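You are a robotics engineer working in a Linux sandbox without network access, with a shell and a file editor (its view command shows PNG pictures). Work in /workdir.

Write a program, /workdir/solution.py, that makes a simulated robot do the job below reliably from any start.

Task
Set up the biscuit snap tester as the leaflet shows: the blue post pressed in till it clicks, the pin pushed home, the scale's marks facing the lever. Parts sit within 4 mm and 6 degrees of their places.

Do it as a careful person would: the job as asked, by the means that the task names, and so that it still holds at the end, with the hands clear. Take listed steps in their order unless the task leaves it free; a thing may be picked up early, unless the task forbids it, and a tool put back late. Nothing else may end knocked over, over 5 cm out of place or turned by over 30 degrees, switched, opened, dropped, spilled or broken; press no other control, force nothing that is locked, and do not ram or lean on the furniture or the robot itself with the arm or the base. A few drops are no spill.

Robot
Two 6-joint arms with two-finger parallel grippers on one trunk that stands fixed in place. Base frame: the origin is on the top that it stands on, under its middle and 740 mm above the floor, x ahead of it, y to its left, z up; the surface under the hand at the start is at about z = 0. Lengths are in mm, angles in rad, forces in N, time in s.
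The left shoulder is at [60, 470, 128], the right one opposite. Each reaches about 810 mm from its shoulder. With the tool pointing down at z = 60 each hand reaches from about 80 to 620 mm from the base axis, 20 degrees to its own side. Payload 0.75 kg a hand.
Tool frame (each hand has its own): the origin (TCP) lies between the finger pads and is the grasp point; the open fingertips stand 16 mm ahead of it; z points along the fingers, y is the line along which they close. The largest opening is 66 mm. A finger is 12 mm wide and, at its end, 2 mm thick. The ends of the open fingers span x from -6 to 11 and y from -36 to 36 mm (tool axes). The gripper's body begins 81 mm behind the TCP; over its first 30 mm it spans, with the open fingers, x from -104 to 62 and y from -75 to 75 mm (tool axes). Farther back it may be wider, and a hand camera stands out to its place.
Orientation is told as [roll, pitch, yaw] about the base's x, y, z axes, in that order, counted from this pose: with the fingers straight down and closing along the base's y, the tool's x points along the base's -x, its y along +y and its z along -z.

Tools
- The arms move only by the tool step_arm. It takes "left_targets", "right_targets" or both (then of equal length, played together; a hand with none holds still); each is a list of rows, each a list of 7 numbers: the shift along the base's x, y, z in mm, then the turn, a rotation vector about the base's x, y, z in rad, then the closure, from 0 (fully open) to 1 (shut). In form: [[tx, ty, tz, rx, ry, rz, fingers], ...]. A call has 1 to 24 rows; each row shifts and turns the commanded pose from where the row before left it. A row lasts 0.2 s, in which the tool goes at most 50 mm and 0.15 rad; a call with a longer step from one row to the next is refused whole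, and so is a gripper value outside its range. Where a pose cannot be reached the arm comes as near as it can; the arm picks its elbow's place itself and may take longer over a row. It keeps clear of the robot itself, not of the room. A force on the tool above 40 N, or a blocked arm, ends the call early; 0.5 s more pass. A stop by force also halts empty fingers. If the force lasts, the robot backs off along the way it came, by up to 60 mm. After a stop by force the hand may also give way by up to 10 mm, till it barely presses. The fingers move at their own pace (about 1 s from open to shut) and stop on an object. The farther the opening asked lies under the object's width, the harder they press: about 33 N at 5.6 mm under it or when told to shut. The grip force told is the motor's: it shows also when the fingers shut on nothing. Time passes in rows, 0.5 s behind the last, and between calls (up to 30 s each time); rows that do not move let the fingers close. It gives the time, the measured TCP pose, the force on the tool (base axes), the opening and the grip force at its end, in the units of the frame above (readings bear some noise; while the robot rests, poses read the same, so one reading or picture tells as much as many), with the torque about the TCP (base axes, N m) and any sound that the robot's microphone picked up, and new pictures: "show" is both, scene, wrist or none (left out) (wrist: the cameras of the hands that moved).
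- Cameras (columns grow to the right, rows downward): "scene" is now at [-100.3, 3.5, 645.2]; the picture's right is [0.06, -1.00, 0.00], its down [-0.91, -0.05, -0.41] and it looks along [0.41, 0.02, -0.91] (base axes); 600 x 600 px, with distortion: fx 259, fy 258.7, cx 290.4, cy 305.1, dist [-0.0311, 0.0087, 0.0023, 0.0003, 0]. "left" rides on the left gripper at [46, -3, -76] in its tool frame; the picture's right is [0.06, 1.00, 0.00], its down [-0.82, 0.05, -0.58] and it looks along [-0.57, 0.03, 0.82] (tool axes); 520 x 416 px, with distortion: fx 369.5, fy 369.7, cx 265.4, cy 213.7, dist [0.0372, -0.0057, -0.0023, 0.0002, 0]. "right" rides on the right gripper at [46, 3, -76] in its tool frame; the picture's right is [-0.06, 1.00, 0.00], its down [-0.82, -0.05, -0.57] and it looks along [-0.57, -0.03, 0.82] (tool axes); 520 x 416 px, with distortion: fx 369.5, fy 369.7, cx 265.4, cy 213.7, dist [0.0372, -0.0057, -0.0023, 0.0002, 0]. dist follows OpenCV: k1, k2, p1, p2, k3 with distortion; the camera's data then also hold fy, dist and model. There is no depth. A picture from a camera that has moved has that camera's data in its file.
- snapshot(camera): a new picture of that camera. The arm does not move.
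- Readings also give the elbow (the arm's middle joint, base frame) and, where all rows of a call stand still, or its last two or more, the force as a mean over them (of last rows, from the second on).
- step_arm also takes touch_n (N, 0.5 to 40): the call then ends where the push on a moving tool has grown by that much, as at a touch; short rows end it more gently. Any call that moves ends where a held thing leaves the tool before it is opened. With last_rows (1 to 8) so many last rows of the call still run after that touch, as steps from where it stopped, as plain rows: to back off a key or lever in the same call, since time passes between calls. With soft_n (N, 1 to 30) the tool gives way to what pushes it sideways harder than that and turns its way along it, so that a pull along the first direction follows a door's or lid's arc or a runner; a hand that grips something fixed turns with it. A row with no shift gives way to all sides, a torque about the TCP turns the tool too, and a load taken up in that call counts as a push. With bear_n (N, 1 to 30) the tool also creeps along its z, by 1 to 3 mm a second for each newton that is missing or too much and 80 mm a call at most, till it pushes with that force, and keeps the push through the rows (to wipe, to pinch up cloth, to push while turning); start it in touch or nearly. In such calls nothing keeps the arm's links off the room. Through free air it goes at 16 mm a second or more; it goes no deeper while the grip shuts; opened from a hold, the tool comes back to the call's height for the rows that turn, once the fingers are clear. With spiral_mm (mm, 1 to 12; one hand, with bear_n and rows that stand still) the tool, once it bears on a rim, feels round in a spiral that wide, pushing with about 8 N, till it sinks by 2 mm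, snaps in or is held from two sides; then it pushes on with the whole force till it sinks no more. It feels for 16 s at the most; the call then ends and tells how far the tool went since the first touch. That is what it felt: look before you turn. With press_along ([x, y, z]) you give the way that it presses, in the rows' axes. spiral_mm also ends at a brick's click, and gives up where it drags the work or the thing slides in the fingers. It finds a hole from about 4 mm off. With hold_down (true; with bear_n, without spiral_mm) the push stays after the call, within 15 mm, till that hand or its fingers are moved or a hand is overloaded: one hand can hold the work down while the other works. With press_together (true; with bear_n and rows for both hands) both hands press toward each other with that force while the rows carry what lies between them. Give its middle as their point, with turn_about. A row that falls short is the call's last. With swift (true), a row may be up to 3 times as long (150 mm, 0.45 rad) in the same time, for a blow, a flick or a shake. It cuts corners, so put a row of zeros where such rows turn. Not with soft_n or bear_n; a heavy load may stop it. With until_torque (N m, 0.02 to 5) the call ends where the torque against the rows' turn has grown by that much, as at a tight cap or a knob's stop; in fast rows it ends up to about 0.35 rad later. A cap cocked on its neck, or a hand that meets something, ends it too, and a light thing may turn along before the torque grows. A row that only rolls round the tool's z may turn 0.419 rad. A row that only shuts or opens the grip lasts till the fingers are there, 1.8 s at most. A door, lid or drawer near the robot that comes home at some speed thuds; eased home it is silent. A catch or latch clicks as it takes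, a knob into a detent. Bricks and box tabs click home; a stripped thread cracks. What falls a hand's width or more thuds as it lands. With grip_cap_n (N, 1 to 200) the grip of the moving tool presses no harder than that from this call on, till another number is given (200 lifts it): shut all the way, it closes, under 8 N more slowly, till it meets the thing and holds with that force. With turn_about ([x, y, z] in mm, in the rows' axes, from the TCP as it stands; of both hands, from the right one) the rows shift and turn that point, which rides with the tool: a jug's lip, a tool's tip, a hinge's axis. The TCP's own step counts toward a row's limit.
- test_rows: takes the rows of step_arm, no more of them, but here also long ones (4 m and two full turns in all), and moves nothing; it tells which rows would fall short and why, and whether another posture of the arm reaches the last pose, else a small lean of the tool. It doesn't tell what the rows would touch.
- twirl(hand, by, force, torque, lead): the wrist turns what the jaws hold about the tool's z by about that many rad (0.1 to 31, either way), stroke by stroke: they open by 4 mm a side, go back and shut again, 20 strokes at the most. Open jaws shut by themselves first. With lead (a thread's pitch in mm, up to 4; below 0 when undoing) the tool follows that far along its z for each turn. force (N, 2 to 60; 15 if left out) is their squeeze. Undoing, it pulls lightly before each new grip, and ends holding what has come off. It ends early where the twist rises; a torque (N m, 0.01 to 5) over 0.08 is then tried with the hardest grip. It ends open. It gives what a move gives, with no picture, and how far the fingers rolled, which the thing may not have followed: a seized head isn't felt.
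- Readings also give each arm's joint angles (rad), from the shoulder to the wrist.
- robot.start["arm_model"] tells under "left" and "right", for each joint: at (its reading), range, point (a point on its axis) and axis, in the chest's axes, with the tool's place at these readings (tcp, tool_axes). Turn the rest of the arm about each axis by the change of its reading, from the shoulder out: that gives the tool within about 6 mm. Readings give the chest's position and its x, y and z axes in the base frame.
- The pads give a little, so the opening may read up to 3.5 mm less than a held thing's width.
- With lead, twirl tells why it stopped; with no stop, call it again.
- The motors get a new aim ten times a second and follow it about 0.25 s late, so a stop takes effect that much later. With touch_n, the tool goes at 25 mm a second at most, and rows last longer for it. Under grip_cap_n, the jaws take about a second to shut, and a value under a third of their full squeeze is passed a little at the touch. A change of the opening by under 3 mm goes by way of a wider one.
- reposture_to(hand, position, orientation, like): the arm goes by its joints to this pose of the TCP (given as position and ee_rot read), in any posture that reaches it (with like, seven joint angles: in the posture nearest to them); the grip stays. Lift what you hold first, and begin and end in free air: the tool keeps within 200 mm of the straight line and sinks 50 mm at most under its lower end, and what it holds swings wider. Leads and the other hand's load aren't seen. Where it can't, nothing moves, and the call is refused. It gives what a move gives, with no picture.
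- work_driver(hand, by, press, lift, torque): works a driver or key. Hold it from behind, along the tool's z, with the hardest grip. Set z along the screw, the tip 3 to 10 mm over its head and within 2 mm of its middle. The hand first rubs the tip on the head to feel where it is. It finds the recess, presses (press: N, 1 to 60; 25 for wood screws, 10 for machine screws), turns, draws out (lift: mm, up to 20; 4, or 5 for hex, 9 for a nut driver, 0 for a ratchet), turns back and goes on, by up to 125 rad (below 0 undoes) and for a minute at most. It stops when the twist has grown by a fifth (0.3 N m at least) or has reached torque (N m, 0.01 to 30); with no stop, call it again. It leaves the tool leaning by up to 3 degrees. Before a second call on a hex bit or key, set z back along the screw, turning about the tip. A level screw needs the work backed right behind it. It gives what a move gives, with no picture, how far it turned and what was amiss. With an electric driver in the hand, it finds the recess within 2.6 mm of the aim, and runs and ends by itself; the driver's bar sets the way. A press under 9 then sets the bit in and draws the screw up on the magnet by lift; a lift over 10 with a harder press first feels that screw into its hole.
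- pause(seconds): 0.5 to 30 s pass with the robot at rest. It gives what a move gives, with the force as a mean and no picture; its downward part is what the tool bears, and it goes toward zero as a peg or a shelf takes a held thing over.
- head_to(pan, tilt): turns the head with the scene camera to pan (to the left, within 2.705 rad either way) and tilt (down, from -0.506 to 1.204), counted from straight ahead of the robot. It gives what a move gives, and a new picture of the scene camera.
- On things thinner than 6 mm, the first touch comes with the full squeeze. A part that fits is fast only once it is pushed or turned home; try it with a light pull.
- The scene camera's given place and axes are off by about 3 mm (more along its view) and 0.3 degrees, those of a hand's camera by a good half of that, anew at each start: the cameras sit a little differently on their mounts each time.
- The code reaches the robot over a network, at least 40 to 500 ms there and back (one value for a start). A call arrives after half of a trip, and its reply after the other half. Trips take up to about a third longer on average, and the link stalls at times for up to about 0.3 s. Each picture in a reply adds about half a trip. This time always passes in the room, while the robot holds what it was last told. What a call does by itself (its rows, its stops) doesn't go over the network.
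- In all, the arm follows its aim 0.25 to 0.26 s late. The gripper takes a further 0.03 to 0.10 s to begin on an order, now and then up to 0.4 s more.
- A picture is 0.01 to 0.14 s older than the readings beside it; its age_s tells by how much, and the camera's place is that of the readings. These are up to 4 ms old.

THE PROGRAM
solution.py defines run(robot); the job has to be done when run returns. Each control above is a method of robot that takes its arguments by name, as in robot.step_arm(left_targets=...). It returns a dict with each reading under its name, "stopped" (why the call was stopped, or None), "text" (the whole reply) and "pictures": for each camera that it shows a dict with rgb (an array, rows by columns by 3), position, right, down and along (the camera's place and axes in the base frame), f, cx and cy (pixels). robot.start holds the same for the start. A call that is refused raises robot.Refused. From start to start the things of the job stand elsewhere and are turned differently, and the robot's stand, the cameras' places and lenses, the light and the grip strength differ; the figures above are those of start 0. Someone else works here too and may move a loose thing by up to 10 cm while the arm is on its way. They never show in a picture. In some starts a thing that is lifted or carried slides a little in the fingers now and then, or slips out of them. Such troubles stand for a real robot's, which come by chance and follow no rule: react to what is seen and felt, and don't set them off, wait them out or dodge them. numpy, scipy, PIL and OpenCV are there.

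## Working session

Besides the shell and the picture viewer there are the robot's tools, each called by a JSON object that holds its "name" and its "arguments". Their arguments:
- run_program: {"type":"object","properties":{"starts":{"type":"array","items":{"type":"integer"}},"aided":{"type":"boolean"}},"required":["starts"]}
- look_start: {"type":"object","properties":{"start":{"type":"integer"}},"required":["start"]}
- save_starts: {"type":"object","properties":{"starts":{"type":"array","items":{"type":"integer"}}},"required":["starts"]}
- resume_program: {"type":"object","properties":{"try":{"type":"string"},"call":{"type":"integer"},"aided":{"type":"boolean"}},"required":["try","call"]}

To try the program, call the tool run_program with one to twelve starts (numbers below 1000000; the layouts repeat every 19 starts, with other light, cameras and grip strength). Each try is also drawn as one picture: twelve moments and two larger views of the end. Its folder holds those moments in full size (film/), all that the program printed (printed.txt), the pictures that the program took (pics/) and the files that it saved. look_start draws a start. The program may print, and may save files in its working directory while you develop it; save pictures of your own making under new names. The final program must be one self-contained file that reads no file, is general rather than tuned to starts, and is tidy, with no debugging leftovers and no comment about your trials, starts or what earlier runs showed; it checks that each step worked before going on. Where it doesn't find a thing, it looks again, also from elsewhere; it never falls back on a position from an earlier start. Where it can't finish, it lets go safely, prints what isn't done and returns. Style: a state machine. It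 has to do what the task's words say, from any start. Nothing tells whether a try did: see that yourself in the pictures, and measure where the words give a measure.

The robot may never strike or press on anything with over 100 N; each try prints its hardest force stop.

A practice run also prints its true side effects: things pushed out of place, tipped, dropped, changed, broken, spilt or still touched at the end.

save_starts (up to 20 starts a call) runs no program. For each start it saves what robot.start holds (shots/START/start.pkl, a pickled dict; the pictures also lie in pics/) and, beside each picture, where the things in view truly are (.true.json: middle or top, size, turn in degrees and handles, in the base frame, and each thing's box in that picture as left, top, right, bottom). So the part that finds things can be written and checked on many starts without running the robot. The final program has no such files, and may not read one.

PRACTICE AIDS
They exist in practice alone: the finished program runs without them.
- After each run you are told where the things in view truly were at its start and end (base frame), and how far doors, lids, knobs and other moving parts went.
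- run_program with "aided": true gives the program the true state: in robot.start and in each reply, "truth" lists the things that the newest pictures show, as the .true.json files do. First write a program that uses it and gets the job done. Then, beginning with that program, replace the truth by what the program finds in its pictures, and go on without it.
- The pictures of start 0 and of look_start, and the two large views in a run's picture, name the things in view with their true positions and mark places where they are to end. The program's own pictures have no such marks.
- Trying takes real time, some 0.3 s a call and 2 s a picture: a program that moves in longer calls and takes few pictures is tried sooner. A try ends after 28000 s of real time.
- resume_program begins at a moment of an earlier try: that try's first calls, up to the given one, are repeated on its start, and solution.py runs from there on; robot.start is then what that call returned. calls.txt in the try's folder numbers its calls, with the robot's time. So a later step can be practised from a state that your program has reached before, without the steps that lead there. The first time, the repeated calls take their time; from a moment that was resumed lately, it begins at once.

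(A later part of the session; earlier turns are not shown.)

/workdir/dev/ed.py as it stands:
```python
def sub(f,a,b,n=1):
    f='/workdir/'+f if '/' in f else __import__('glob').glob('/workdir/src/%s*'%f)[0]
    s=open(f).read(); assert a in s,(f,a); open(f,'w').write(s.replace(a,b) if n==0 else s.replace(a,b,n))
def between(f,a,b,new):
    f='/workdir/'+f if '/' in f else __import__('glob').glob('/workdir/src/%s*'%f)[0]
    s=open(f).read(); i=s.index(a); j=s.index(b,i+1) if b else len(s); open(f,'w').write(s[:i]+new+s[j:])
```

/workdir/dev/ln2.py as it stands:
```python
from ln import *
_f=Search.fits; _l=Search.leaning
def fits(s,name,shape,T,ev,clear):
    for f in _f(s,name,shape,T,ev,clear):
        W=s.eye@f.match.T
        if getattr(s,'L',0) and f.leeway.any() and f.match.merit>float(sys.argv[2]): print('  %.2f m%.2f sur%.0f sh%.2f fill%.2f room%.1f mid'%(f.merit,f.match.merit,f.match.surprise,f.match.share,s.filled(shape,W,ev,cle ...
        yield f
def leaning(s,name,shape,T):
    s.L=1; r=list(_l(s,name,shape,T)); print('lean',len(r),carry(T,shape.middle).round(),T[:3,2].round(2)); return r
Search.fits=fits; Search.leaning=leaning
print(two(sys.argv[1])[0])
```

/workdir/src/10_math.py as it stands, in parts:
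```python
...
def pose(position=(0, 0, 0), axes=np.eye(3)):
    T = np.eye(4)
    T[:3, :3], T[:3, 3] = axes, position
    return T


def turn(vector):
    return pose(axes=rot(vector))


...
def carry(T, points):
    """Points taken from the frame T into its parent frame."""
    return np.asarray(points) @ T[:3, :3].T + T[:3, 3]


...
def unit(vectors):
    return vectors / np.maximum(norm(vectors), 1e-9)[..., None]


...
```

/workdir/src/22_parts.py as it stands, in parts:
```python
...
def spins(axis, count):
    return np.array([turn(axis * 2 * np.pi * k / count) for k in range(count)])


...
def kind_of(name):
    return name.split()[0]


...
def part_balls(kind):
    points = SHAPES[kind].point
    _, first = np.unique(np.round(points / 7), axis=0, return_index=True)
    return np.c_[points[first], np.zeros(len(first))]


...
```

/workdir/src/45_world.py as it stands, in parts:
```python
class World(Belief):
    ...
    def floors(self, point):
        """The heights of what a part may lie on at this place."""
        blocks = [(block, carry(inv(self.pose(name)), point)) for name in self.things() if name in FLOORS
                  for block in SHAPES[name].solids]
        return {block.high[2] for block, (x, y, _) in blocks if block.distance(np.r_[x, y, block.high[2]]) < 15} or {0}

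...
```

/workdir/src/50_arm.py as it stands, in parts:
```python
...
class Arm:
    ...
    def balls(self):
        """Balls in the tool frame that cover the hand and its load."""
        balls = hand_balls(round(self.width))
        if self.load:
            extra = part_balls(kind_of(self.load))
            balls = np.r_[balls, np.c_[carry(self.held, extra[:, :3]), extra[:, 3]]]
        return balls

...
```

View /workdir/pics/m.png

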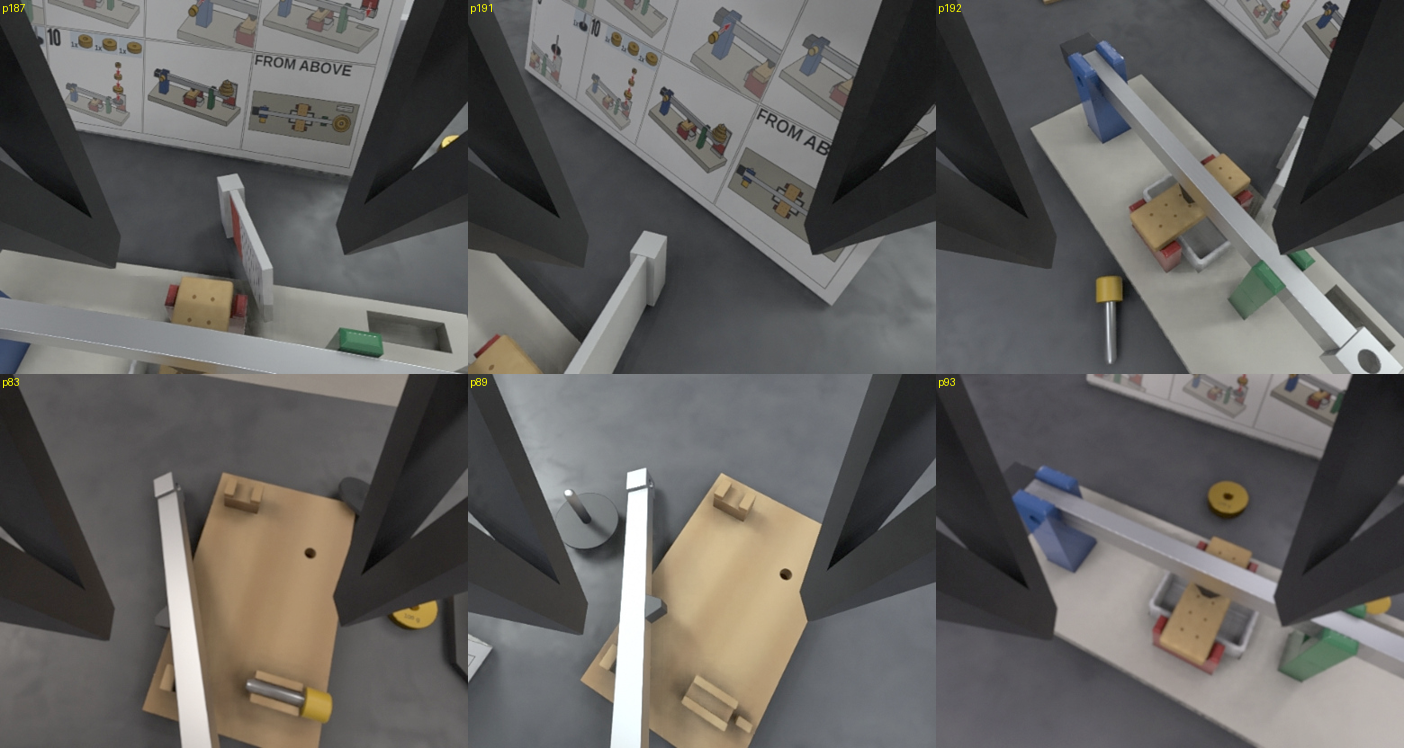

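```bash
cd /workdir/dev; export OMP_NUM_THREADS=1 OPENBLAS_NUM_THREADS=1; cat > /tmp/e27.py <<'E'
import sys,glob; sys.path.insert(0,'/workdir/dev')
from ed import *
between('75','        balls, middle = part_balls','                tilted = pose(self.over','''        balls, middle = part_balls(kind_of(name)), carry(T, shape.middle)
        ways = spins(Z, 12)[:, :3, :3] @ unit(T[:3, np.abs(T[2, :3]).argmin()] * (1, 1, 0))
        for floor, way, rise in product({0} | self.world.floors(middle), ways, (9, 17, 25, 33, 41, 50, 60)):
            slope = rise / np.ptp(carry(T, balls[:, :3]) @ way)
            if slope < 0.9:
                tilted = turn(np.arcsin(slope) * np.cross(way, Z)) @ pose(-middle) @ T
''')
E
python3 /tmp/e27.py; (timeout 300 python3 ln2.py 143:89 .65 > /tmp/o1 &  timeout 200 python3 ln2.py 138:83 .65 >/tmp/o2; timeout 100 python3 ln2.py 146:187 .55 > /tmp/o3; wait); for k in 1 2 3; do grep lean /tmp/o$k; grep '^  ' /tmp/o$k | sort -r | head -4; tail -1 /tmp/o$k; done
```

```text
lean 107 [ 404. -124.   36.] [-0.85 -0.48  0.23]
  0.68 m0.87 sur0 sh0.69 fill0.84 room-1.2 mid [ 410. -135.   36.] z [-0.81 -0.52  0.25]
  0.68 m0.86 sur2 sh0.70 fill0.83 room-1.0 mid [ 410. -135.   35.] z [-0.81 -0.52  0.25]
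  0.67 m0.86 sur4 sh0.70 fill0.85 room-1.4 mid [ 410. -135.   34.] z [-0.82 -0.52  0.25]
  0.67 m0.86 sur4 sh0.70 fill0.84 room-1.0 mid [ 410. -135.   35.] z [-0.82 -0.52  0.25]
143:89 lever 0.68 m0.87 sh0.69 144s turned mid[ 400. -141.   41.] up[-0.21  0.94  0.26] room 0.6
lean 90 [ 382. -455.   31.] [ 0.2  -0.04  0.98]
lean 88 [ 367. -411.   41.] [-0.23  0.01 -0.97]
lean 28 [ 392. -457.   18.] [-0.93 -0.36 -0.08]
lean 107 [ 356. -399.   26.] [0.92 0.37 0.12]
lean 101 [ 366. -391.   20.] [-0.93 -0.36 -0.09]
  0.66 m0.85 sur4 sh0.69 fill0.85 room-1.6 mid [ 367. -405.   33.] z [-0.85 -0.41  0.34]
  0.65 m0.84 sur7 sh0.69 fill0.84 room-0.8 mid [ 367. -405.   35.] z [-0.84 -0.42  0.34]
  0.65 m0.84 sur6 sh0.69 fill0.85 room-1.6 mid [ 367. -405.   33.] z [-0.85 -0.41  0.34]
  0.64 m0.83 sur10 sh0.69 fill0.84 room-2.7 mid [ 367. -405.   32.] z [-0.85 -0.41  0.33]
138:83 lever 0.66 m0.85 sh0.69 115s mid[ 367. -405.   35.] up[-0.18  0.92  0.34] room -0.6
lean 67 [ 355. -107.   40.] [ 0.05 -1.    0.  ]
lean 47 [349. -79.  70.] [0.   0.01 1.  ]
  0.28 m0.57 sur1 sh0.71 fill0.73 room2.4 mid [ 347. -109.   50.] z [ 0.02 -1.    0.08]
146:187 scale 0.29 m0.48 sh0.85 18s
```

```bash
cd /workdir; ls; cmp solution.py /tmp/final_040.py && echo same; diff -r src /tmp/src_040
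```

```text
data
dev
pics
runs
shots
solution.py
src
start0
same
diff -r src/75_search.py /tmp/src_040/75_search.py
78,84c78,86
<     def over(self, point, height):
<         """The point at this height that shows in the same pixel as a given one."""
<         return point + (self.eye[:3, 3] - point) * (height - point[2]) / (self.eye[2, 3] - point[2])
< 
<     def lying(self, kind, shape, blob, rest):
<         """The poses in which a thing that rests in this way would hide that place."""
<         pitch = np.clip(5 * norm(blob - self.eye[:3, 3]) / (shape.radius * self.coarse.focal[0]) / DEG, 4, 18)
---
>     def over(self, place, height):
>         """The point at this height that hides a place on the table."""
>         return place + (self.eye[:3, 3] - place) * height / self.eye[2, 3]
> 
>     def guesses(self, kind, shape, blob, rest):
>         """The likeliest poses (camera frame) at which a thing that rests in this way would hide that place."""
>         back, eye, found = inv(self.eye), self.eye[:3, 3], []
>         pitch = np.clip(5 * norm(blob - eye) / (shape.radius * self.coarse.focal[0]) / DEG, 4, 18)
>         middle = shape.bulk[0].middle if kind == "pin" else shape.middle
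86,106c88,91
<             middle = carry(T, shape.bulk[0].middle if kind == "pin" else shape.middle)
<             if kind != "leaflet" or T[0, 1] >= 0.7:
<                 yield pose(self.over(blob, middle[2]) - middle) @ T
< 
<     def leaning(self, name, shape, T):
<         """The poses in which a part that shows much as at T has one side up on another thing."""
<         balls, middle = part_balls(kind_of(name)), carry(T, shape.middle)
<         ways = spins(Z, 12)[:, :3, :3] @ unit(T[:3, np.abs(T[2, :3]).argmin()] * (1, 1, 0))
<         for floor, way, rise in product({0} | self.world.floors(middle), ways, (9, 17, 25, 33, 41, 50, 60)):
<             slope = rise / np.ptp(carry(T, balls[:, :3]) @ way)
<             if slope < 0.9:
<                 tilted = turn(np.arcsin(slope) * np.cross(way, Z)) @ pose(-middle) @ T
<                 tilted = pose(self.over(middle, floor - lowest(tilted, balls))) @ tilted
<                 if abs(self.world.room(tilted, balls, [name])) < 7:
<                     yield tilted
< 
<     def guesses(self, shape, poses, most=4):
<         """Of some poses, the few that suit the edges best when shifted over the table; in the camera's frame."""
<         back, found = inv(self.eye), []
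<         for T in poses:
<             outline = Outline(self.coarse, shape, back @ T, self.sight.fixed, 200)
---
>             if kind == "leaflet" and T[0, 1] < 0.7:
>                 continue
>             T = back @ pose(self.over(blob, carry(T, middle)[2]) - carry(T, middle)) @ T
>             outline = Outline(self.coarse, shape, T, self.sight.fixed, 200)
109,110c94,95
<                 found.append((score, pose(shift) @ outline.T))
<         return [T for score, T in sorted(found, key=lambda guess: -guess[0])[:most] if score > 0.3]
---
>                 found.append((score, pose(shift) @ T))
>         return [T for score, T in sorted(found, key=lambda guess: -guess[0])[:4] if score > 0.3]
125d109
<                 flaws += ramp(found.share, 0.4, 0)
132,133c116,117
<         """A thing's likeliest place on the free table, or also on these floors or leaning on something."""
<         world, kind, best, near = self.world, kind_of(name), Find(0.0), {}
---
>         """A thing's likeliest place on the free table, or also on these floors."""
>         world, kind, best = self.world, kind_of(name), Find(0.0)
139c123
<         for k, blob in enumerate(self.blobs(evidence, shape.radius)):
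---
>         for blob in self.blobs(evidence, shape.radius):
142c126
<                 for T in self.guesses(shape, self.lying(kind, shape, blob, raised(rest, height))):
---
>                 for T in self.guesses(kind, shape, blob, raised(rest, height)):
145c129
<                     best, near[k, fallen] = max(best, new), max(near.get((k, fallen), new), new)
---
>                     best = max(best, new)
150,153d133
<         for flat in sorted(near.values(), reverse=True)[:5] if floors and self.sight.camera != "scene" else ():
<             if best.merit < 0.68 and flat.merit > 0.15:
<                 for T in self.guesses(shape, self.leaning(name, shape, self.eye @ flat.match.T), 24):
<                     best = max([best] + [new for new in self.fits(name, shape, T, evidence, clear) if new.leeway.any()])
```

```bash
cd /workdir; cat src/75_search.py; cat dev/ln.py; wc -l src/*.py
```

```text
@dataclass
class Find:
    """Where a thing may be: its match, the guess that led there (None for its old place) and that guess's leeway."""

    merit: float
    match: Match = None
    guess: np.ndarray = None
    leeway: np.ndarray = 0

    def __gt__(self, other):
        return self.merit > other.merit


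class Search:
    """A picture laid flat on the table, in which things are sought by their colour and their outline."""

    CELL = 3.0
    TABLE = np.stack(np.mgrid[-75:700:CELL, -620:620:CELL, :1], -1)[:, :, 0]

    def __init__(self, sight):
        self.sight, self.world, self.picture = sight, sight.world, sight.picture
        self.eye, self.masks = self.world.pose(sight.camera), {}
        self.coarse = self.picture if sight.camera == "scene" else self.picture.halved()
        local = carry(inv(self.eye), self.TABLE)
        self.pixels = self.picture.project(local)
        self.shown = self.picture.within(self.pixels) & (local[..., 2] > 20)
        for screen, place, _ in sight.fixed:
            self.shown &= ~self.shadow(screen.solids, self.eye @ place, 12)
        self.light = sample(self.picture.rgb, self.pixels).mean(-1)

    def shadow(self, blocks, T, grow=0):
        """The cells of the table that some blocks hide."""
        mask, eye = np.zeros(self.TABLE.shape[:2], np.uint8), self.eye[:3, 3]
        for block in blocks:
            points = carry(T, [rim[0] for rim in block.rims(8)])
            flat = eye + (points - eye) / np.maximum(1 - points[:, 2:] / eye[2], 0.08)
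            cells = (flat - self.TABLE[0, 0])[:, 1::-1] / self.CELL
            cv2.fillConvexPoly(mask, cv2.convexHull(np.round(8 * cells).astype(np.int32)), 1, shift=3)
        return cv2.dilate(mask, cv2.getStructuringElement(cv2.MORPH_ELLIPSE, (2 * int(grow / self.CELL) + 1,) * 2)) > 0

    def hidden(self, name):
        if name not in self.masks:
            self.masks[name] = self.shadow(SHAPES[kind_of(name)].solids, self.world.pose(name), 7)
        return self.masks[name]

    def bright(self, clear):
        """How much brighter each cell is than the clear table around it."""
        usual = np.median(self.light[clear]) if clear.any() else 0
        table = cv2.medianBlur(np.where(clear, self.light, usual).clip(0, 255).astype(np.uint8), 91)
        return ramp((self.light + 10) / (np.minimum(table, 1.6 * usual) + 10), 1.15, 1.5)

    def evidence(self, colour, clear):
        """How much each clear cell looks like a thing of this colour. The dark carrier shows by its round rim."""
        if colour in Picture.HUES:
            return sample(self.picture.colour(colour), self.pixels) * clear
        if colour != "dark":
            return sample(self.picture.colour("white"), self.pixels) * self.bright(clear) * clear
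        gx, gy = np.gradient(cv2.GaussianBlur(np.log(self.light + 25), (0, 0), 0.7))
        field = (gx + 1j * gy) ** 2 / (gx ** 2 + gy ** 2 + 0.02 ** 2) * clear
        x, y = np.mgrid[-12:13, -12:13] * self.CELL
        ring = np.exp(2j * np.arctan2(y, x) - ((np.hypot(x, y) - 26) / 6) ** 2)
        votes = cv2.filter2D(field.real, -1, ring.real) + cv2.filter2D(field.imag, -1, ring.imag)
        return cv2.dilate(ramp(votes / np.abs(ring).sum(), 0.03, 0.4), np.ones((7, 7)))

    def blobs(self, evidence, size, most=7):
        """The places on the table with the most evidence for a thing of this radius."""
        blur = min(0.35 * size, 40) / self.CELL
        peaks = cv2.GaussianBlur(evidence.astype(np.float32), (0, 0), blur, borderType=cv2.BORDER_CONSTANT)
        if size < 100:
            peaks *= peaks == cv2.dilate(peaks, np.ones((5, 5)))
        for _ in range(most):
            cell = np.unravel_index(peaks.argmax(), peaks.shape)
            if peaks[cell] < 0.08:
                return
            yield self.TABLE[cell]
            peaks[norm(self.TABLE - self.TABLE[cell]) < min(0.7 * size, 100)] = 0

    def over(self, point, height):
        """The point at this height that shows in the same pixel as a given one."""
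        return point + (self.eye[:3, 3] - point) * (height - point[2]) / (self.eye[2, 3] - point[2])

    def lying(self, kind, shape, blob, rest):
        """The poses in which a thing that rests in this way would hide that place."""
        pitch = np.clip(5 * norm(blob - self.eye[:3, 3]) / (shape.radius * self.coarse.focal[0]) / DEG, 4, 18)
        for T in headings(kind, rest, pitch):
            middle = carry(T, shape.bulk[0].middle if kind == "pin" else shape.middle)
            if kind != "leaflet" or T[0, 1] >= 0.7:
                yield pose(self.over(blob, middle[2]) - middle) @ T

    def leaning(self, name, shape, T):
        """The poses in which a part that shows much as at T has one side up on another thing."""
        balls, middle = part_balls(kind_of(name)), carry(T, shape.middle)
        ways = spins(Z, 12)[:, :3, :3] @ unit(T[:3, np.abs(T[2, :3]).argmin()] * (1, 1, 0))
        for floor, way, rise in product({0} | self.world.floors(middle), ways, (9, 17, 25, 33, 41, 50, 60)):
            slope = rise / np.ptp(carry(T, balls[:, :3]) @ way)
            if slope < 0.9:
                tilted = turn(np.arcsin(slope) * np.cross(way, Z)) @ pose(-middle) @ T
                tilted = pose(self.over(middle, floor - lowest(tilted, balls))) @ tilted
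                if abs(self.world.room(tilted, balls, [name])) < 7:
                    yield tilted

    def guesses(self, shape, poses, most=4):
        """Of some poses, the few that suit the edges best when shifted over the table; in the camera's frame."""
        back, found = inv(self.eye), []
        for T in poses:
            outline = Outline(self.coarse, shape, back @ T, self.sight.fixed, 200)
            if len(outline.pixels) >= 12:
                shift, score = outline.best_shift(back[:3, :2].T, 0.55 * shape.radius)
                found.append((score, pose(shift) @ outline.T))
        return [T for score, T in sorted(found, key=lambda guess: -guess[0])[:most] if score > 0.3]

    def filled(self, shape, T, evidence, clear):
        """How well the evidence fills a shape's shadow and keeps out of its surroundings."""
        inside, around = (self.shadow(shape.bulk, T, grow) & clear for grow in (0, 6 + 0.15 * shape.radius))
        return 2 * evidence[inside].sum() / (inside.sum() + evidence[around].sum() + 1e-6)

    def fits(self, name, shape, T, evidence, clear):
        """The finds that a guess (camera frame) leads to: lying flat, and leaning if it may."""
        world, axes, strayed = self.world, np.kron(np.eye(2), self.eye[:3, :3].T), name in self.world.strayed
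        for leeway in world.leeways(name, self.eye @ T):
            cov = axes @ (spread((6, 6, 1.5), (0.5, 0.5, 8)) + leeway) @ axes.T
            found = Match(self.picture, shape, T, T, cov, self.sight.screens([name], shape, T))
            flaws = 0.07 * leeway.any() + 0.3 * ramp(found.share - 0.2 * strayed, 0.65, 0.25)
            if strayed:
                flaws += ramp(found.share, 0.4, 0)
                flaws += 0.2 * ramp(world.room(self.eye @ found.T, part_balls(kind_of(name)), [name]), -4, -9)
            if name not in ("carrier", "lever", "leaflet"):
                flaws += 0.6 * max(0.9 - self.filled(shape, self.eye @ found.T, evidence, clear), 0)
            yield Find(found.merit - flaws, found, self.eye @ T, leeway)

    def scan(self, name, floors=()):
        """A thing's likeliest place on the free table, or also on these floors or leaning on something."""
        world, kind, best, near = self.world, kind_of(name), Find(0.0), {}
        shape = world.laden(name, world.riders(name))
        clear = self.shown & ~np.any([self.hidden(other) for other in world.things([name, *floors])], 0)
        evidence = self.evidence(shape.colour, clear)
        if kind == "scale":
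            evidence = np.maximum(evidence, self.evidence("red", clear))
        for k, blob in enumerate(self.blobs(evidence, shape.radius)):
            heights = world.floors(self.over(blob, 30)) if floors else [0]
            for height, (fallen, rest) in product(heights, enumerate(RESTS[kind])):
                for T in self.guesses(shape, self.lying(kind, shape, blob, raised(rest, height))):
                    new = max(self.fits(name, shape, T, evidence, clear))
                    new.merit -= bool(fallen) * min(0.02 + 12 / (new.match.length + 1), 0.12)
                    best, near[k, fallen] = max(best, new), max(near.get((k, fallen), new), new)
                    if new.merit < max(best.merit, 0.6) - 0.25:
                        break
            if best.merit > (0.7 if shape.radius > 100 else 0.8):
                break
        for flat in sorted(near.values(), reverse=True)[:5] if floors and self.sight.camera != "scene" else ():
            if best.merit < 0.68 and flat.merit > 0.15:
                for T in self.guesses(shape, self.leaning(name, shape, self.eye @ flat.match.T), 24):
                    best = max([best] + [new for new in self.fits(name, shape, T, evidence, clear) if new.leeway.any()])
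        return best

    def best(self, name):
        """A thing's likeliest place: on the table, where it belongs, or on something that it has fallen onto."""
        world, best = self.world, Find(0.0)
        if self.sight.camera != "scene" and world.parent[name] and world.known(world.parent[name]):
            found = self.sight.find(name, (), spread(3, 3))
            best = Find((found.merit + 0.05) * (found.length > 60 and found.merit > 0.6), found)
        for floors in [(), FLOORS][:1 + (name in world.strayed)]:
            if best.merit < 0.8:
                best = max(best, self.scan(name, floors))
        return best

    def find(self, name):
        """Whether a thing shows anywhere in the picture. If so, it is believed there."""
        world, best = self.world, self.best(name)
        if best.merit < (0.68 if name == "carrier" else 0.56):
            return False
        if best.guess is None:
            world.missing.discard(name)
            world.loosen(name, spread(2, 2))
        else:
            world.stand(name, best.guess, 10, 15)
            world.loosen(name, best.leeway)
        self.sight.trust(name, best.match)
        world.loosen(name, spread((2, 2, 0), (0, 0, 80 / SHAPES[kind_of(name)].radius)) + 0.3 * best.leeway)
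        self.masks.pop(name, None)
        return True


"""ln.py case...: search test; case = RUN:pNo or 176:NNN"""
from rs import *
import json, rs
from PIL import Image
def hand(no):
    f='/workdir/runs/040_start176/pics/%s_right'%no; p=json.load(open(f+'.json')); p['rgb']=np.array(Image.open(f+'.png'))[...,:3]; p['cam']='right'
    D=pickle.load(open('/workdir/runs/039_start157/states.pkl','rb')); w,arms,d=restore([b for n,s,b in D if s=='CHOOSE'][-3]); assert w.parent['large'] and not w.parent['medium']
    w.lose('medium'); w.put('cam',None,camera_pose(p),spread(15,3))
    si=Sight(w,'cam',p,[(fingers(66),w.pose('right','right camera'),1.0)]); print(si.see('holder'),si.see('base'),end=' '); return w,arms,si,p,'medium'
def get(a):
    r,no=a.split(':')
    if r=='176': return hand(no)
    r=os.path.basename(sorted(glob.glob('/workdir/runs/*_start'+r))[0]); c=[c for c in cases(r) if c[1]==int(no)][0]; return (*setup(c),c[2])
def two(a):
    w,arms,si,p,name=get(a); t=time.process_time(); se=Search(si); ok=se.find(name); r=se.r; T=w.pose(name)
    txt='%s %s %.2f'%(a,name,r.merit)+(' m%.2f sh%.2f'%(r.match.merit,r.match.share) if r.match else '')+' %.0fs'%(time.process_time()-t)
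    if ok:
        txt+=' turned'*bool(si.sees_turned(name))+' mid%s up%s room %.1f'%(w.middle(name).round(),T[2,:3].round(2),w.room(T,part_balls(kind_of(name)),[name]))
        if 'plan' in sys.argv:
            m=Planner(w,arms).plan([s for s in STEPS if s.part==name][0]); txt+=' NOPLAN' if m is None else ' plan %s w%.0f c%.1f'%(m.step.part,m.hold.width,m.hold.cost)
    return txt,draw(p['rgb'],[r.match] if r.match else [],sc=1.5,crop=(400,330),rot180=p['cam']!='scene').resize((400,330))
if __name__=='__main__':
    cv2.setNumThreads(1); ims=[];lab=[]
    for t,im in Pool(2).imap(two,[a for a in sys.argv[1:] if ':' in a]): print(t,flush=True); ims.append(im); lab.append(t[:40])
    sheet(ims,4,labels=lab)
    98 src/10_math.py
    66 src/15_kinematics.py
   158 src/20_shapes.py
    60 src/21_models.py
   169 src/22_parts.py
   232 src/30_vision.py
    70 src/40_belief.py
   101 src/45_world.py
   266 src/50_arm.py
   157 src/60_plan.py
   137 src/70_eyes.py
   183 src/75_search.py
   222 src/78_fit.py
   399 src/80_job.py
  2318 total
```

```bash
cd /workdir/dev; export OMP_NUM_THREADS=1 OPENBLAS_NUM_THREADS=1; time python3 ln.py plan 176:500 176:507 176:509 96:109 103:140 142:133
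```

```text
176:500 medium 0.65 m0.78 sh1.00 4s mid[ 286. -402.   31.] up[0.06 0.53 0.84] room -2.0 plan medium w37 c1.8
176:507 medium 0.40 m0.65 sh0.85 1s
176:509 medium 0.32 m0.63 sh1.00 2s
96:109 scale 0.48 m0.54 sh1.00 6s
103:140 scale 0.51 m0.61 sh0.95 10s
True True True False True True 142:133 carrier 0.43 m0.50 sh1.00 19s
real	0m32.571s
user	0m49.509s
sys	0m0.483s
```

```bash
cd /workdir; cat src/80_job.py
```

```text
# ---------------------------------------------------------------- the state machine

class State(Enum):
    SURVEY = auto()
    CHOOSE = auto()
    CALIBRATE = auto()
    SEEK = auto()
    READ_SCALE = auto()
    APPROACH = auto()
    GRASP = auto()
    CARRY = auto()
    SET_DOWN = auto()
    FIT = auto()
    RELEASE = auto()
    CHECK = auto()
    PRESS_POST = auto()
    RECOVER = auto()
    FINISH = auto()
    END = auto()


class Job:
    """Each state is a method that returns the next state."""

    PLACES = np.array(list(product((110, 300, 490), range(-480, 481, 240), [0])))  # where to look for lost things
    PLACES_BETWEEN = np.array(list(product((205, 395), range(-360, 361, 240), [0])))
    MOST_TRIES, MOST_UPSETS, MOST_PRESSES = 16, 20, 3

    def __init__(self, robot):
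        self.robot, self.world = robot, World()
        self.arms = [Arm(robot, self.world, side) for side in ("left", "right")]
        self.planner = Planner(self.world, self.arms)
        self.done, self.doubtful, self.arm, self.move = [], [], self.arms[0], None
        self.goal = self.step = STEPS[0]  # the step that is due, and the one whose part is being handled
        self.places = sorted(self.PLACES, key=lambda place: norm(place - self.PLACES.mean(0)))
        self.surveyed = self.scale_read = False
        self.tries = self.misfits = self.upsets = self.presses = 0

    def run(self, state=State.SURVEY):
        while state is not State.END:
            try:
                state = getattr(self, state.name.lower())()
            except (Stopped, self.robot.Refused):
                self.upsets += 1
                state = State.RECOVER if self.upsets <= self.MOST_UPSETS else State.FINISH

    @property
    def part(self):
        return self.step.part

    def use(self, arm):
        """Gives one arm the table, and parks the other."""
        self.arm = self.arms[arm is self.arms[0]]
        self.arm.park()
        self.arm = arm

    def view(self, point, distance, lean=-10, unlike=()):
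        """Picks the nearer arm that can look at a point, and returns its pose for that; None if neither can."""
        for arm in sorted(self.arms, key=lambda arm: norm(arm.chain.shoulder - point) - 150 * (arm is self.arm)):
            tool = viewpoint(arm, point, distance, lean, unlike)
            if tool is not None:
                self.use(arm)
                return tool
        return None

    def lose(self, name):
        """Starts a search for a thing, outward from where it was last. The head is not asked twice about a part."""
        self.surveyed, self.scale_read = name in self.world.strayed, self.scale_read and name != "scale"
        self.world.lose(name)
        last = self.world.middle(name) * (1, 1, 0)
        self.places = [last] + sorted(self.PLACES, key=lambda place: norm(place - last))
        return State.SEEK

    def search(self, sight):
        search = Search(sight)
        for name in THINGS:
            if name in self.world.missing and search.find(name) and name in self.world.strayed:
                sight.sees_turned(name)

    def rise(self, tool):
        """How far a tool must go up from around the part till its fingertips are over it."""
        top = carry(self.world.pose(self.part), SHAPES[kind_of(self.part)].point)[:, 2].max()
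        return max(top - lowest(tool, hand_balls(66)), 0)

    def lookout(self, tool):
        """The tool raised and drawn back, so that the camera has the whole part in view."""
        tool = withdrawn(tool, self.rise(tool) + 28)
        camera = carry(tool, self.world.pose(self.arm.camera, self.arm.side)[:3, 3])
        middle = self.world.middle(self.part)
        if self.part == "lever":
            middle = np.r_[tool[:2, 3], middle[2]]
        ray, back = tool[:3, :3] @ rot(-22 * DEG * Y) @ Z, unit(np.cross(Z, tool[:3, 1]))
        aimed = camera + ray * (middle[2] - camera[2]) / ray[2]
        tools = [pose(back * way) @ tool for way in np.linspace(np.clip((middle - aimed) @ back, 0, 110), 0, 6)]
        return tools[np.minimum(self.arm.gaps([self.arm.solve(T) for T in tools], [self.part]), 12).argmax()]

    def opening(self, tool):
        """As wide an opening around the part as the things beside it allow."""
        width = self.move.hold.width
        balls = hand_balls(width + 4)
        to_table = max(lowest(tool, balls), 1) / (abs(tool[2, 1]) + 0.01)
        room = min(self.world.room(tool, balls, [self.part], 12.0), to_table)
        return min(width + 2 * np.clip(room + 1, 3.5, 10), 66)

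    def holding(self):
        return max(self.move.hold.width - 5, 1.5) < self.arm.width < self.move.hold.width + 2.5

    def put_back(self):
        """Sends the part back to the table for a new start; where its hold allows no spot, to its seat once more."""
        self.move.spot = self.planner.parking(self.move)
        self.tries += self.move.spot is None
        return State.FINISH if self.move.spot is None and self.tries >= self.MOST_TRIES else State.CARRY

    def survey(self):
        """Looks over the table with the head, the arms out of the way."""
        for self.arm in self.arms:
            self.arm.park()
        for pan in (0, 0.5, -0.5):
            if self.world.missing:
                self.search(overview(self.robot, self.world, pan, 1.0))
        self.surveyed = True
        return State.CHOOSE

    def choose(self):
        """Plans the next move of the first part that is not yet in its place."""
        if self.world.missing - {"leaflet"} and self.places:
            return State.SEEK
        if "pivot" in self.done and not self.world.clicked:
            return State.PRESS_POST if self.presses < self.MOST_PRESSES and self.world.known("pivot") else State.FINISH
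        step = next((step for step in STEPS if step.part not in self.done), None)
        if step is None:
            return State.FINISH
        if step is not self.goal:
            self.tries = self.misfits = 0
        self.goal = self.step = step
        if self.tries >= self.MOST_TRIES:
            return State.FINISH
        if not (self.world.known(self.part) and self.world.known(step.host)):
            self.tries, self.places = self.tries + self.MOST_TRIES // 2, list(self.PLACES_BETWEEN)
            return State.SURVEY
        if self.part == "scale" and not self.scale_read:
            return State.READ_SCALE
        self.move = self.planner.plan(step)
        if self.move is None:
            self.tries += 3
            return self.lose(self.part)
        self.step = self.move.step
        self.use(self.move.arm)
        return State.APPROACH if self.arm.calibrated else State.CALIBRATE

    def calibrate(self):
        """Learns the camera's mount from the fingers, and the errors of the joints from a large thing."""
        arm, world, ways, good = self.arm, self.world, [], 0
        for name, lean in product(("base", "holder"), (-15, 10, 0)):
            tool = viewpoint(arm, world.pose(name)[:3, 3], 290, lean, ways) if world.known(name) and good < 2 else None
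            if tool is None:
                continue
            ways.append(tool[:3, 0])
            arm.travel(tool, margin=35)
            sight = glance(arm)
            found = match(sight.picture, fingers(66), world.pose(arm.side, arm.camera), spread(2, 0.2))
            if found.score > 0.6:
                sight.trust(arm.side, found)
            good += sight.see_laden(name, world.riders(name), least=0.72)
        arm.calibrated = good > 0
        if arm.calibrated:
            return State.CHOOSE
        self.tries += 3
        world.missing.add("base")
        return State.SURVEY if self.tries < self.MOST_TRIES else State.FINISH

    def seek(self):
        """Looks for what is missing with a hand's camera, at one more place."""
        tool = self.view(self.places[0], 280, -15)
        if tool is not None:
            if not self.arm.calibrated:
                return State.CALIBRATE
            self.arm.travel(tool)
            self.search(glance(self.arm))
        self.places.pop(0)
        return State.SURVEY if self.world.missing - {"leaflet"} and not self.surveyed else State.CHOOSE

    def read_scale(self):
        """Finds out which side of the scale bears the marks."""
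        world, T = self.world, self.world.pose("scale")
        tool = self.view(world.middle("scale"), 220, 5, [T[:3, 0], -T[:3, 0]] + [self.arm.pose[:3, 0]] * self.tries)
        self.tries += 1
        if tool is None:
            return self.lose("scale")
        if not self.arm.calibrated:
            return State.CALIBRATE
        self.arm.travel(tool)
        sight = glance(self.arm)
        if not sight.see("scale", 4 * SHOVE):
            return self.lose("scale")
        band = sight.sees_band()
        self.scale_read = band is not None
        if self.scale_read and band != (world.pose(self.arm.camera, "scale")[1, 3] < 0):
            world.local["scale"] = world.local["scale"] @ turn(np.pi * Z)
        return State.CHOOSE

    def approach(self):
        """Looks at the part and its neighbours from close by, and plans again with what shows."""
        arm, world, cradle = self.arm, self.world, self.world.parent[self.part]
        self.tries += 1
        for _ in range(2):
            arm.travel(self.lookout(world.pose(self.part) @ self.move.hold.T))
            sight = glance(arm)
            in_place = cradle not in CRADLES or sight.see_laden(cradle, world.riders(cradle))
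            sight.sees_turned(self.part)
            if not sight.see(self.part, spread((8, 8, 0.3), (0.3, 0.3, 12))):
                return self.lose(self.part if in_place or self.tries > 2 else cradle)
            for name in set(world.things([self.part, cradle, *self.done])) & set(THINGS):
                if norm(world.middle(name) - world.middle(self.part)) < 90 + SHAPES[kind_of(name)].radius:
                    sight.see(name, least=0.75)
            before, self.move = self.move.hold.T, self.planner.plan(self.goal, arm)
            if self.move is None or self.move.arm is not arm or self.move.step is not self.step:
                return State.CHOOSE
            if norm(offset(self.move.hold.T, before)[3:]) < 25 * DEG:
                break
        return State.GRASP

    def grasp(self):
        """Lowers the fingers around the part, centres them by sight, shuts them and lifts."""
        arm, world, hold = self.arm, self.world, self.move.hold
        tool = world.pose(self.part) @ hold.T
        inside = hold.width < 4  # a finger in the cup goes in along its own length
        above, opening = withdrawn(tool, self.rise(tool) + 10, inside), self.opening(tool)
        arm.closure = 1 - opening / 66
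        arm.glide(raised(above, 6))
        arm.trim(PADS, above @ PADS, (3, 1.5, 5, 2, 3, 2), tries=3)
        arm.glide(withdrawn(tool, 5, inside), pace=0.5)
        sight = glance(arm)
        if not sight.sees_turned(self.part) and sight.see(self.part, SHOVE):
            arm.trim(PADS, world.pose(self.part) @ hold.T @ PADS, (0.9, 0.6, 0.8, 1.0, 2.0, 1.2))
            arm.shut(12 if self.part == "biscuit" else 200)
            if self.holding():
                arm.load = self.part
                world.strayed.discard(self.part)
                world.attach(self.part, arm.side)
                world.loosen(self.part, about(PADS[:3, 3] - arm.held[:3, 3], spread((0.5, 0.7, 0.4), (1.2, 1.0, 1.5))))
                if Fitting(arm, self.step).engaged():
                    self.move.spot = None
                    return State.FIT
                arm.glide(raised(arm.pose, 22), pace=0.4)
                return State.CARRY
            arm.open(opening)
            self.planner.shun(arm, tool)
        arm.glide(above)
        arm.closure = 0.0
        return State.CHOOSE

    def carry(self):
        """Takes the part to just before its seat or spot, and looks how it lies in the fingers."""
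        arm, world, fitting, final = self.arm, self.world, Fitting(self.arm, self.step), self.move.spot is None
        place, hold = fitting.seat if final else self.move.spot, self.move.hold
        costs = self.planner.costs(self.part, [place], [hold], self.step if final else None)
        twin = KINDS[kind_of(self.part)].twins[costs[0, self.arms.index(arm)].argmin()]
        world.local[self.part], hold.T = world.local[self.part] @ inv(twin), twin @ hold.T
        arm.travel((fitting.before(self.step.depth + 22) if final else raised(place, 22)) @ inv(arm.held))
        if not self.holding():
            return State.RECOVER
        if not final:
            return State.SET_DOWN
        if fitting.look():
            return State.FIT
        self.lose("base")
        return self.put_back()

    def set_down(self):
        """Lowers the part onto its spot till it sinks no more. One that does not show may touch down early."""
        arm, spot = self.arm, self.move.spot
        start, near = (5, 2.5) if glance(arm).sees_load(arm) else (22, 35)
        arm.trim(arm.held, raised(spot, start), (2, 2, 2, 1.2, 1.2, 3), 4)
        for _ in range(start):
            height = self.world.pose(self.part)[2, 3] - spot[2, 3]
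            arm.press(arm.held, raised(spot, np.clip(1, height - 5, height - 2)), -0.3 * Z)
            if height < near and self.world.pose(self.part)[2, 3] - spot[2, 3] > height - 1:
                break
        return State.RELEASE

    def fit(self):
        fitting = Fitting(self.arm, self.step)
        if fitting.run():
            return State.RELEASE
        fitting.back_out()
        fitting.look()
        return State.RELEASE if fitting.engaged(5) else self.put_back()

    def release(self):
        """Lets go and draws the hand back to where it sees the part."""
        arm = self.arm
        arm.ease(-3 * Z * (self.part == "pivot" and self.world.clicked))
        self.world.attach(self.part, None)
        arm.load = None
        arm.open(min(self.opening(arm.pose), self.move.hold.width + 14))
        tool = arm.pose
        arm.glide(withdrawn(tool, self.rise(tool) + 12), pace=0.5)
        arm.closure = 0.0
        side = None
        if self.part == "lever":
            T = self.world.pose("lever")
            side = viewpoint(arm, carry(T, -90 * X), 190, 0, (T[:3, 0], -T[:3, 0]))
        arm.travel(self.lookout(tool) if side is None else side)
        return State.CHECK

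    def check(self):
        """Looks whether the part stayed where it was put; in doubt, from a second side too."""
        arm, world, spot = self.arm, self.world, self.move.spot
        if spot is not None:
            world.stand(self.part, pose(offset(world.pose(self.part), spot)[:3] * (1, 1, 0)) @ spot, 2, 4)
            return State.CHOOSE if glance(arm).see(self.part, SHOVE, 6 * SHOVE) else self.lose(self.part)
        fitting, allowed = Fitting(arm, self.step), min(0.75 + 0.15 * self.misfits, 1)
        misfit = fitting.misfit()
        if misfit is None or (misfit > allowed and self.part not in ("lever", "pin")):
            tool = viewpoint(arm, world.middle(self.part), 190, 10, [arm.pose[:3, 0]])
            if tool is not None:
                arm.travel(tool)
                misfit = fitting.misfit()
        if misfit is None:
            return self.lose(self.part)
        self.misfits += misfit >= allowed
        if misfit < allowed:
            self.done.append(self.part)
        elif misfit < 1.8 and self.misfits >= 5:
            self.done.append(self.part)
            self.doubtful.append(self.part)
        return State.CHOOSE

    def press_post(self):
        """Presses on the blue post with the shut fingers till its catch takes."""
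        world, self.presses = self.world, self.presses + 1
        costs = self.planner.costs("pivot", [world.pose("pivot")], PRESSES)[0]
        if np.isinf(costs.min()):
            return State.FINISH
        a, twin, k = np.unravel_index(costs.argmin(), costs.shape)
        self.use(self.arms[a])
        arm, tool = self.arm, KINDS["pivot"].twins[twin] @ PRESSES[k].T
        if not arm.calibrated:
            return State.CALIBRATE
        arm.travel(raised(world.pose("pivot") @ tool, 40))
        sight = glance(arm)
        if not (sight.see("base", SHOVE) and sight.see("pivot", spread((1, 1, 8), 3))):
            return self.lose("base")
        top, arm.closure = world.pose("pivot") @ tool @ TIPS, 0.97
        arm.trim(TIPS, raised(top, 4), (2, 2, 2, 3, 3, 5), 4)
        for force in (0.5, 2, 3, 4, 6, 9, 13):
            if not world.clicked:
                arm.press(TIPS, raised(top, min((arm.pose @ TIPS - top)[2, 3] - 3, 0)), -force * Z)
        arm.glide(raised(arm.pose, 30), pace=0.4)
        arm.closure = 0.0
        if world.clicked:
            world.put("pivot", "base", pose(SEATS["pivot"]), spread(0.4, 0.5))
            self.presses = 0
        return State.CHOOSE

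    def recover(self):
        """After a stop or a lost grip: gets the hand free, then goes on from what it still holds."""
        arm, part = self.arm, self.arm.load
        self.planner.shun(arm, arm.pose if part or self.move is None else self.world.pose(self.part) @ self.move.hold.T)
        arm.ease()
        if part and self.holding():
            fitting = Fitting(arm, self.step)
            self.tries += 1
            if fitting.engaged(5):
                return State.RELEASE
            if fitting.engaged(-7):
                fitting.back_out()
            arm.glide(raised(arm.pose, 20), pace=0.4)
            return State.CARRY if self.tries % 3 else self.put_back()
        if part:
            print(f"Lost from the fingers: {part}. Looking for it.")
            self.world.attach(part, None)
            arm.load = None
        arm.open(arm.width + 10)
        arm.glide(raised(arm.pose, max(120 - lowest(arm.pose, arm.balls()), 20)), pace=0.5)
        arm.closure = 0.0
        return self.lose(part) if part else State.CHOOSE

    def finish(self):
        """Lets go of any load on what lies under it, parks the arms and tells what is left."""
        for arm in self.arms:
            with suppress(Stopped, self.robot.Refused):
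                if arm.load:
                    arm.send([arm.solve(raised(arm.pose, -lowest(arm.pose, arm.balls())))], pace=0.2, touch_n=12)
            with suppress(Stopped, self.robot.Refused):
                arm.load = None
                arm.open(arm.width + 10)
                arm.park()
        left = [step.part for step in STEPS if step.part not in self.done]
        left += [f"{part} (not quite in place)" for part in self.doubtful]
        if not self.world.clicked:
            left.append("the blue post's click")
        print("Not done: " + ", ".join(left) if left else "The tester is set up.")
        return State.END


def run(robot):
    Job(robot).run()
```

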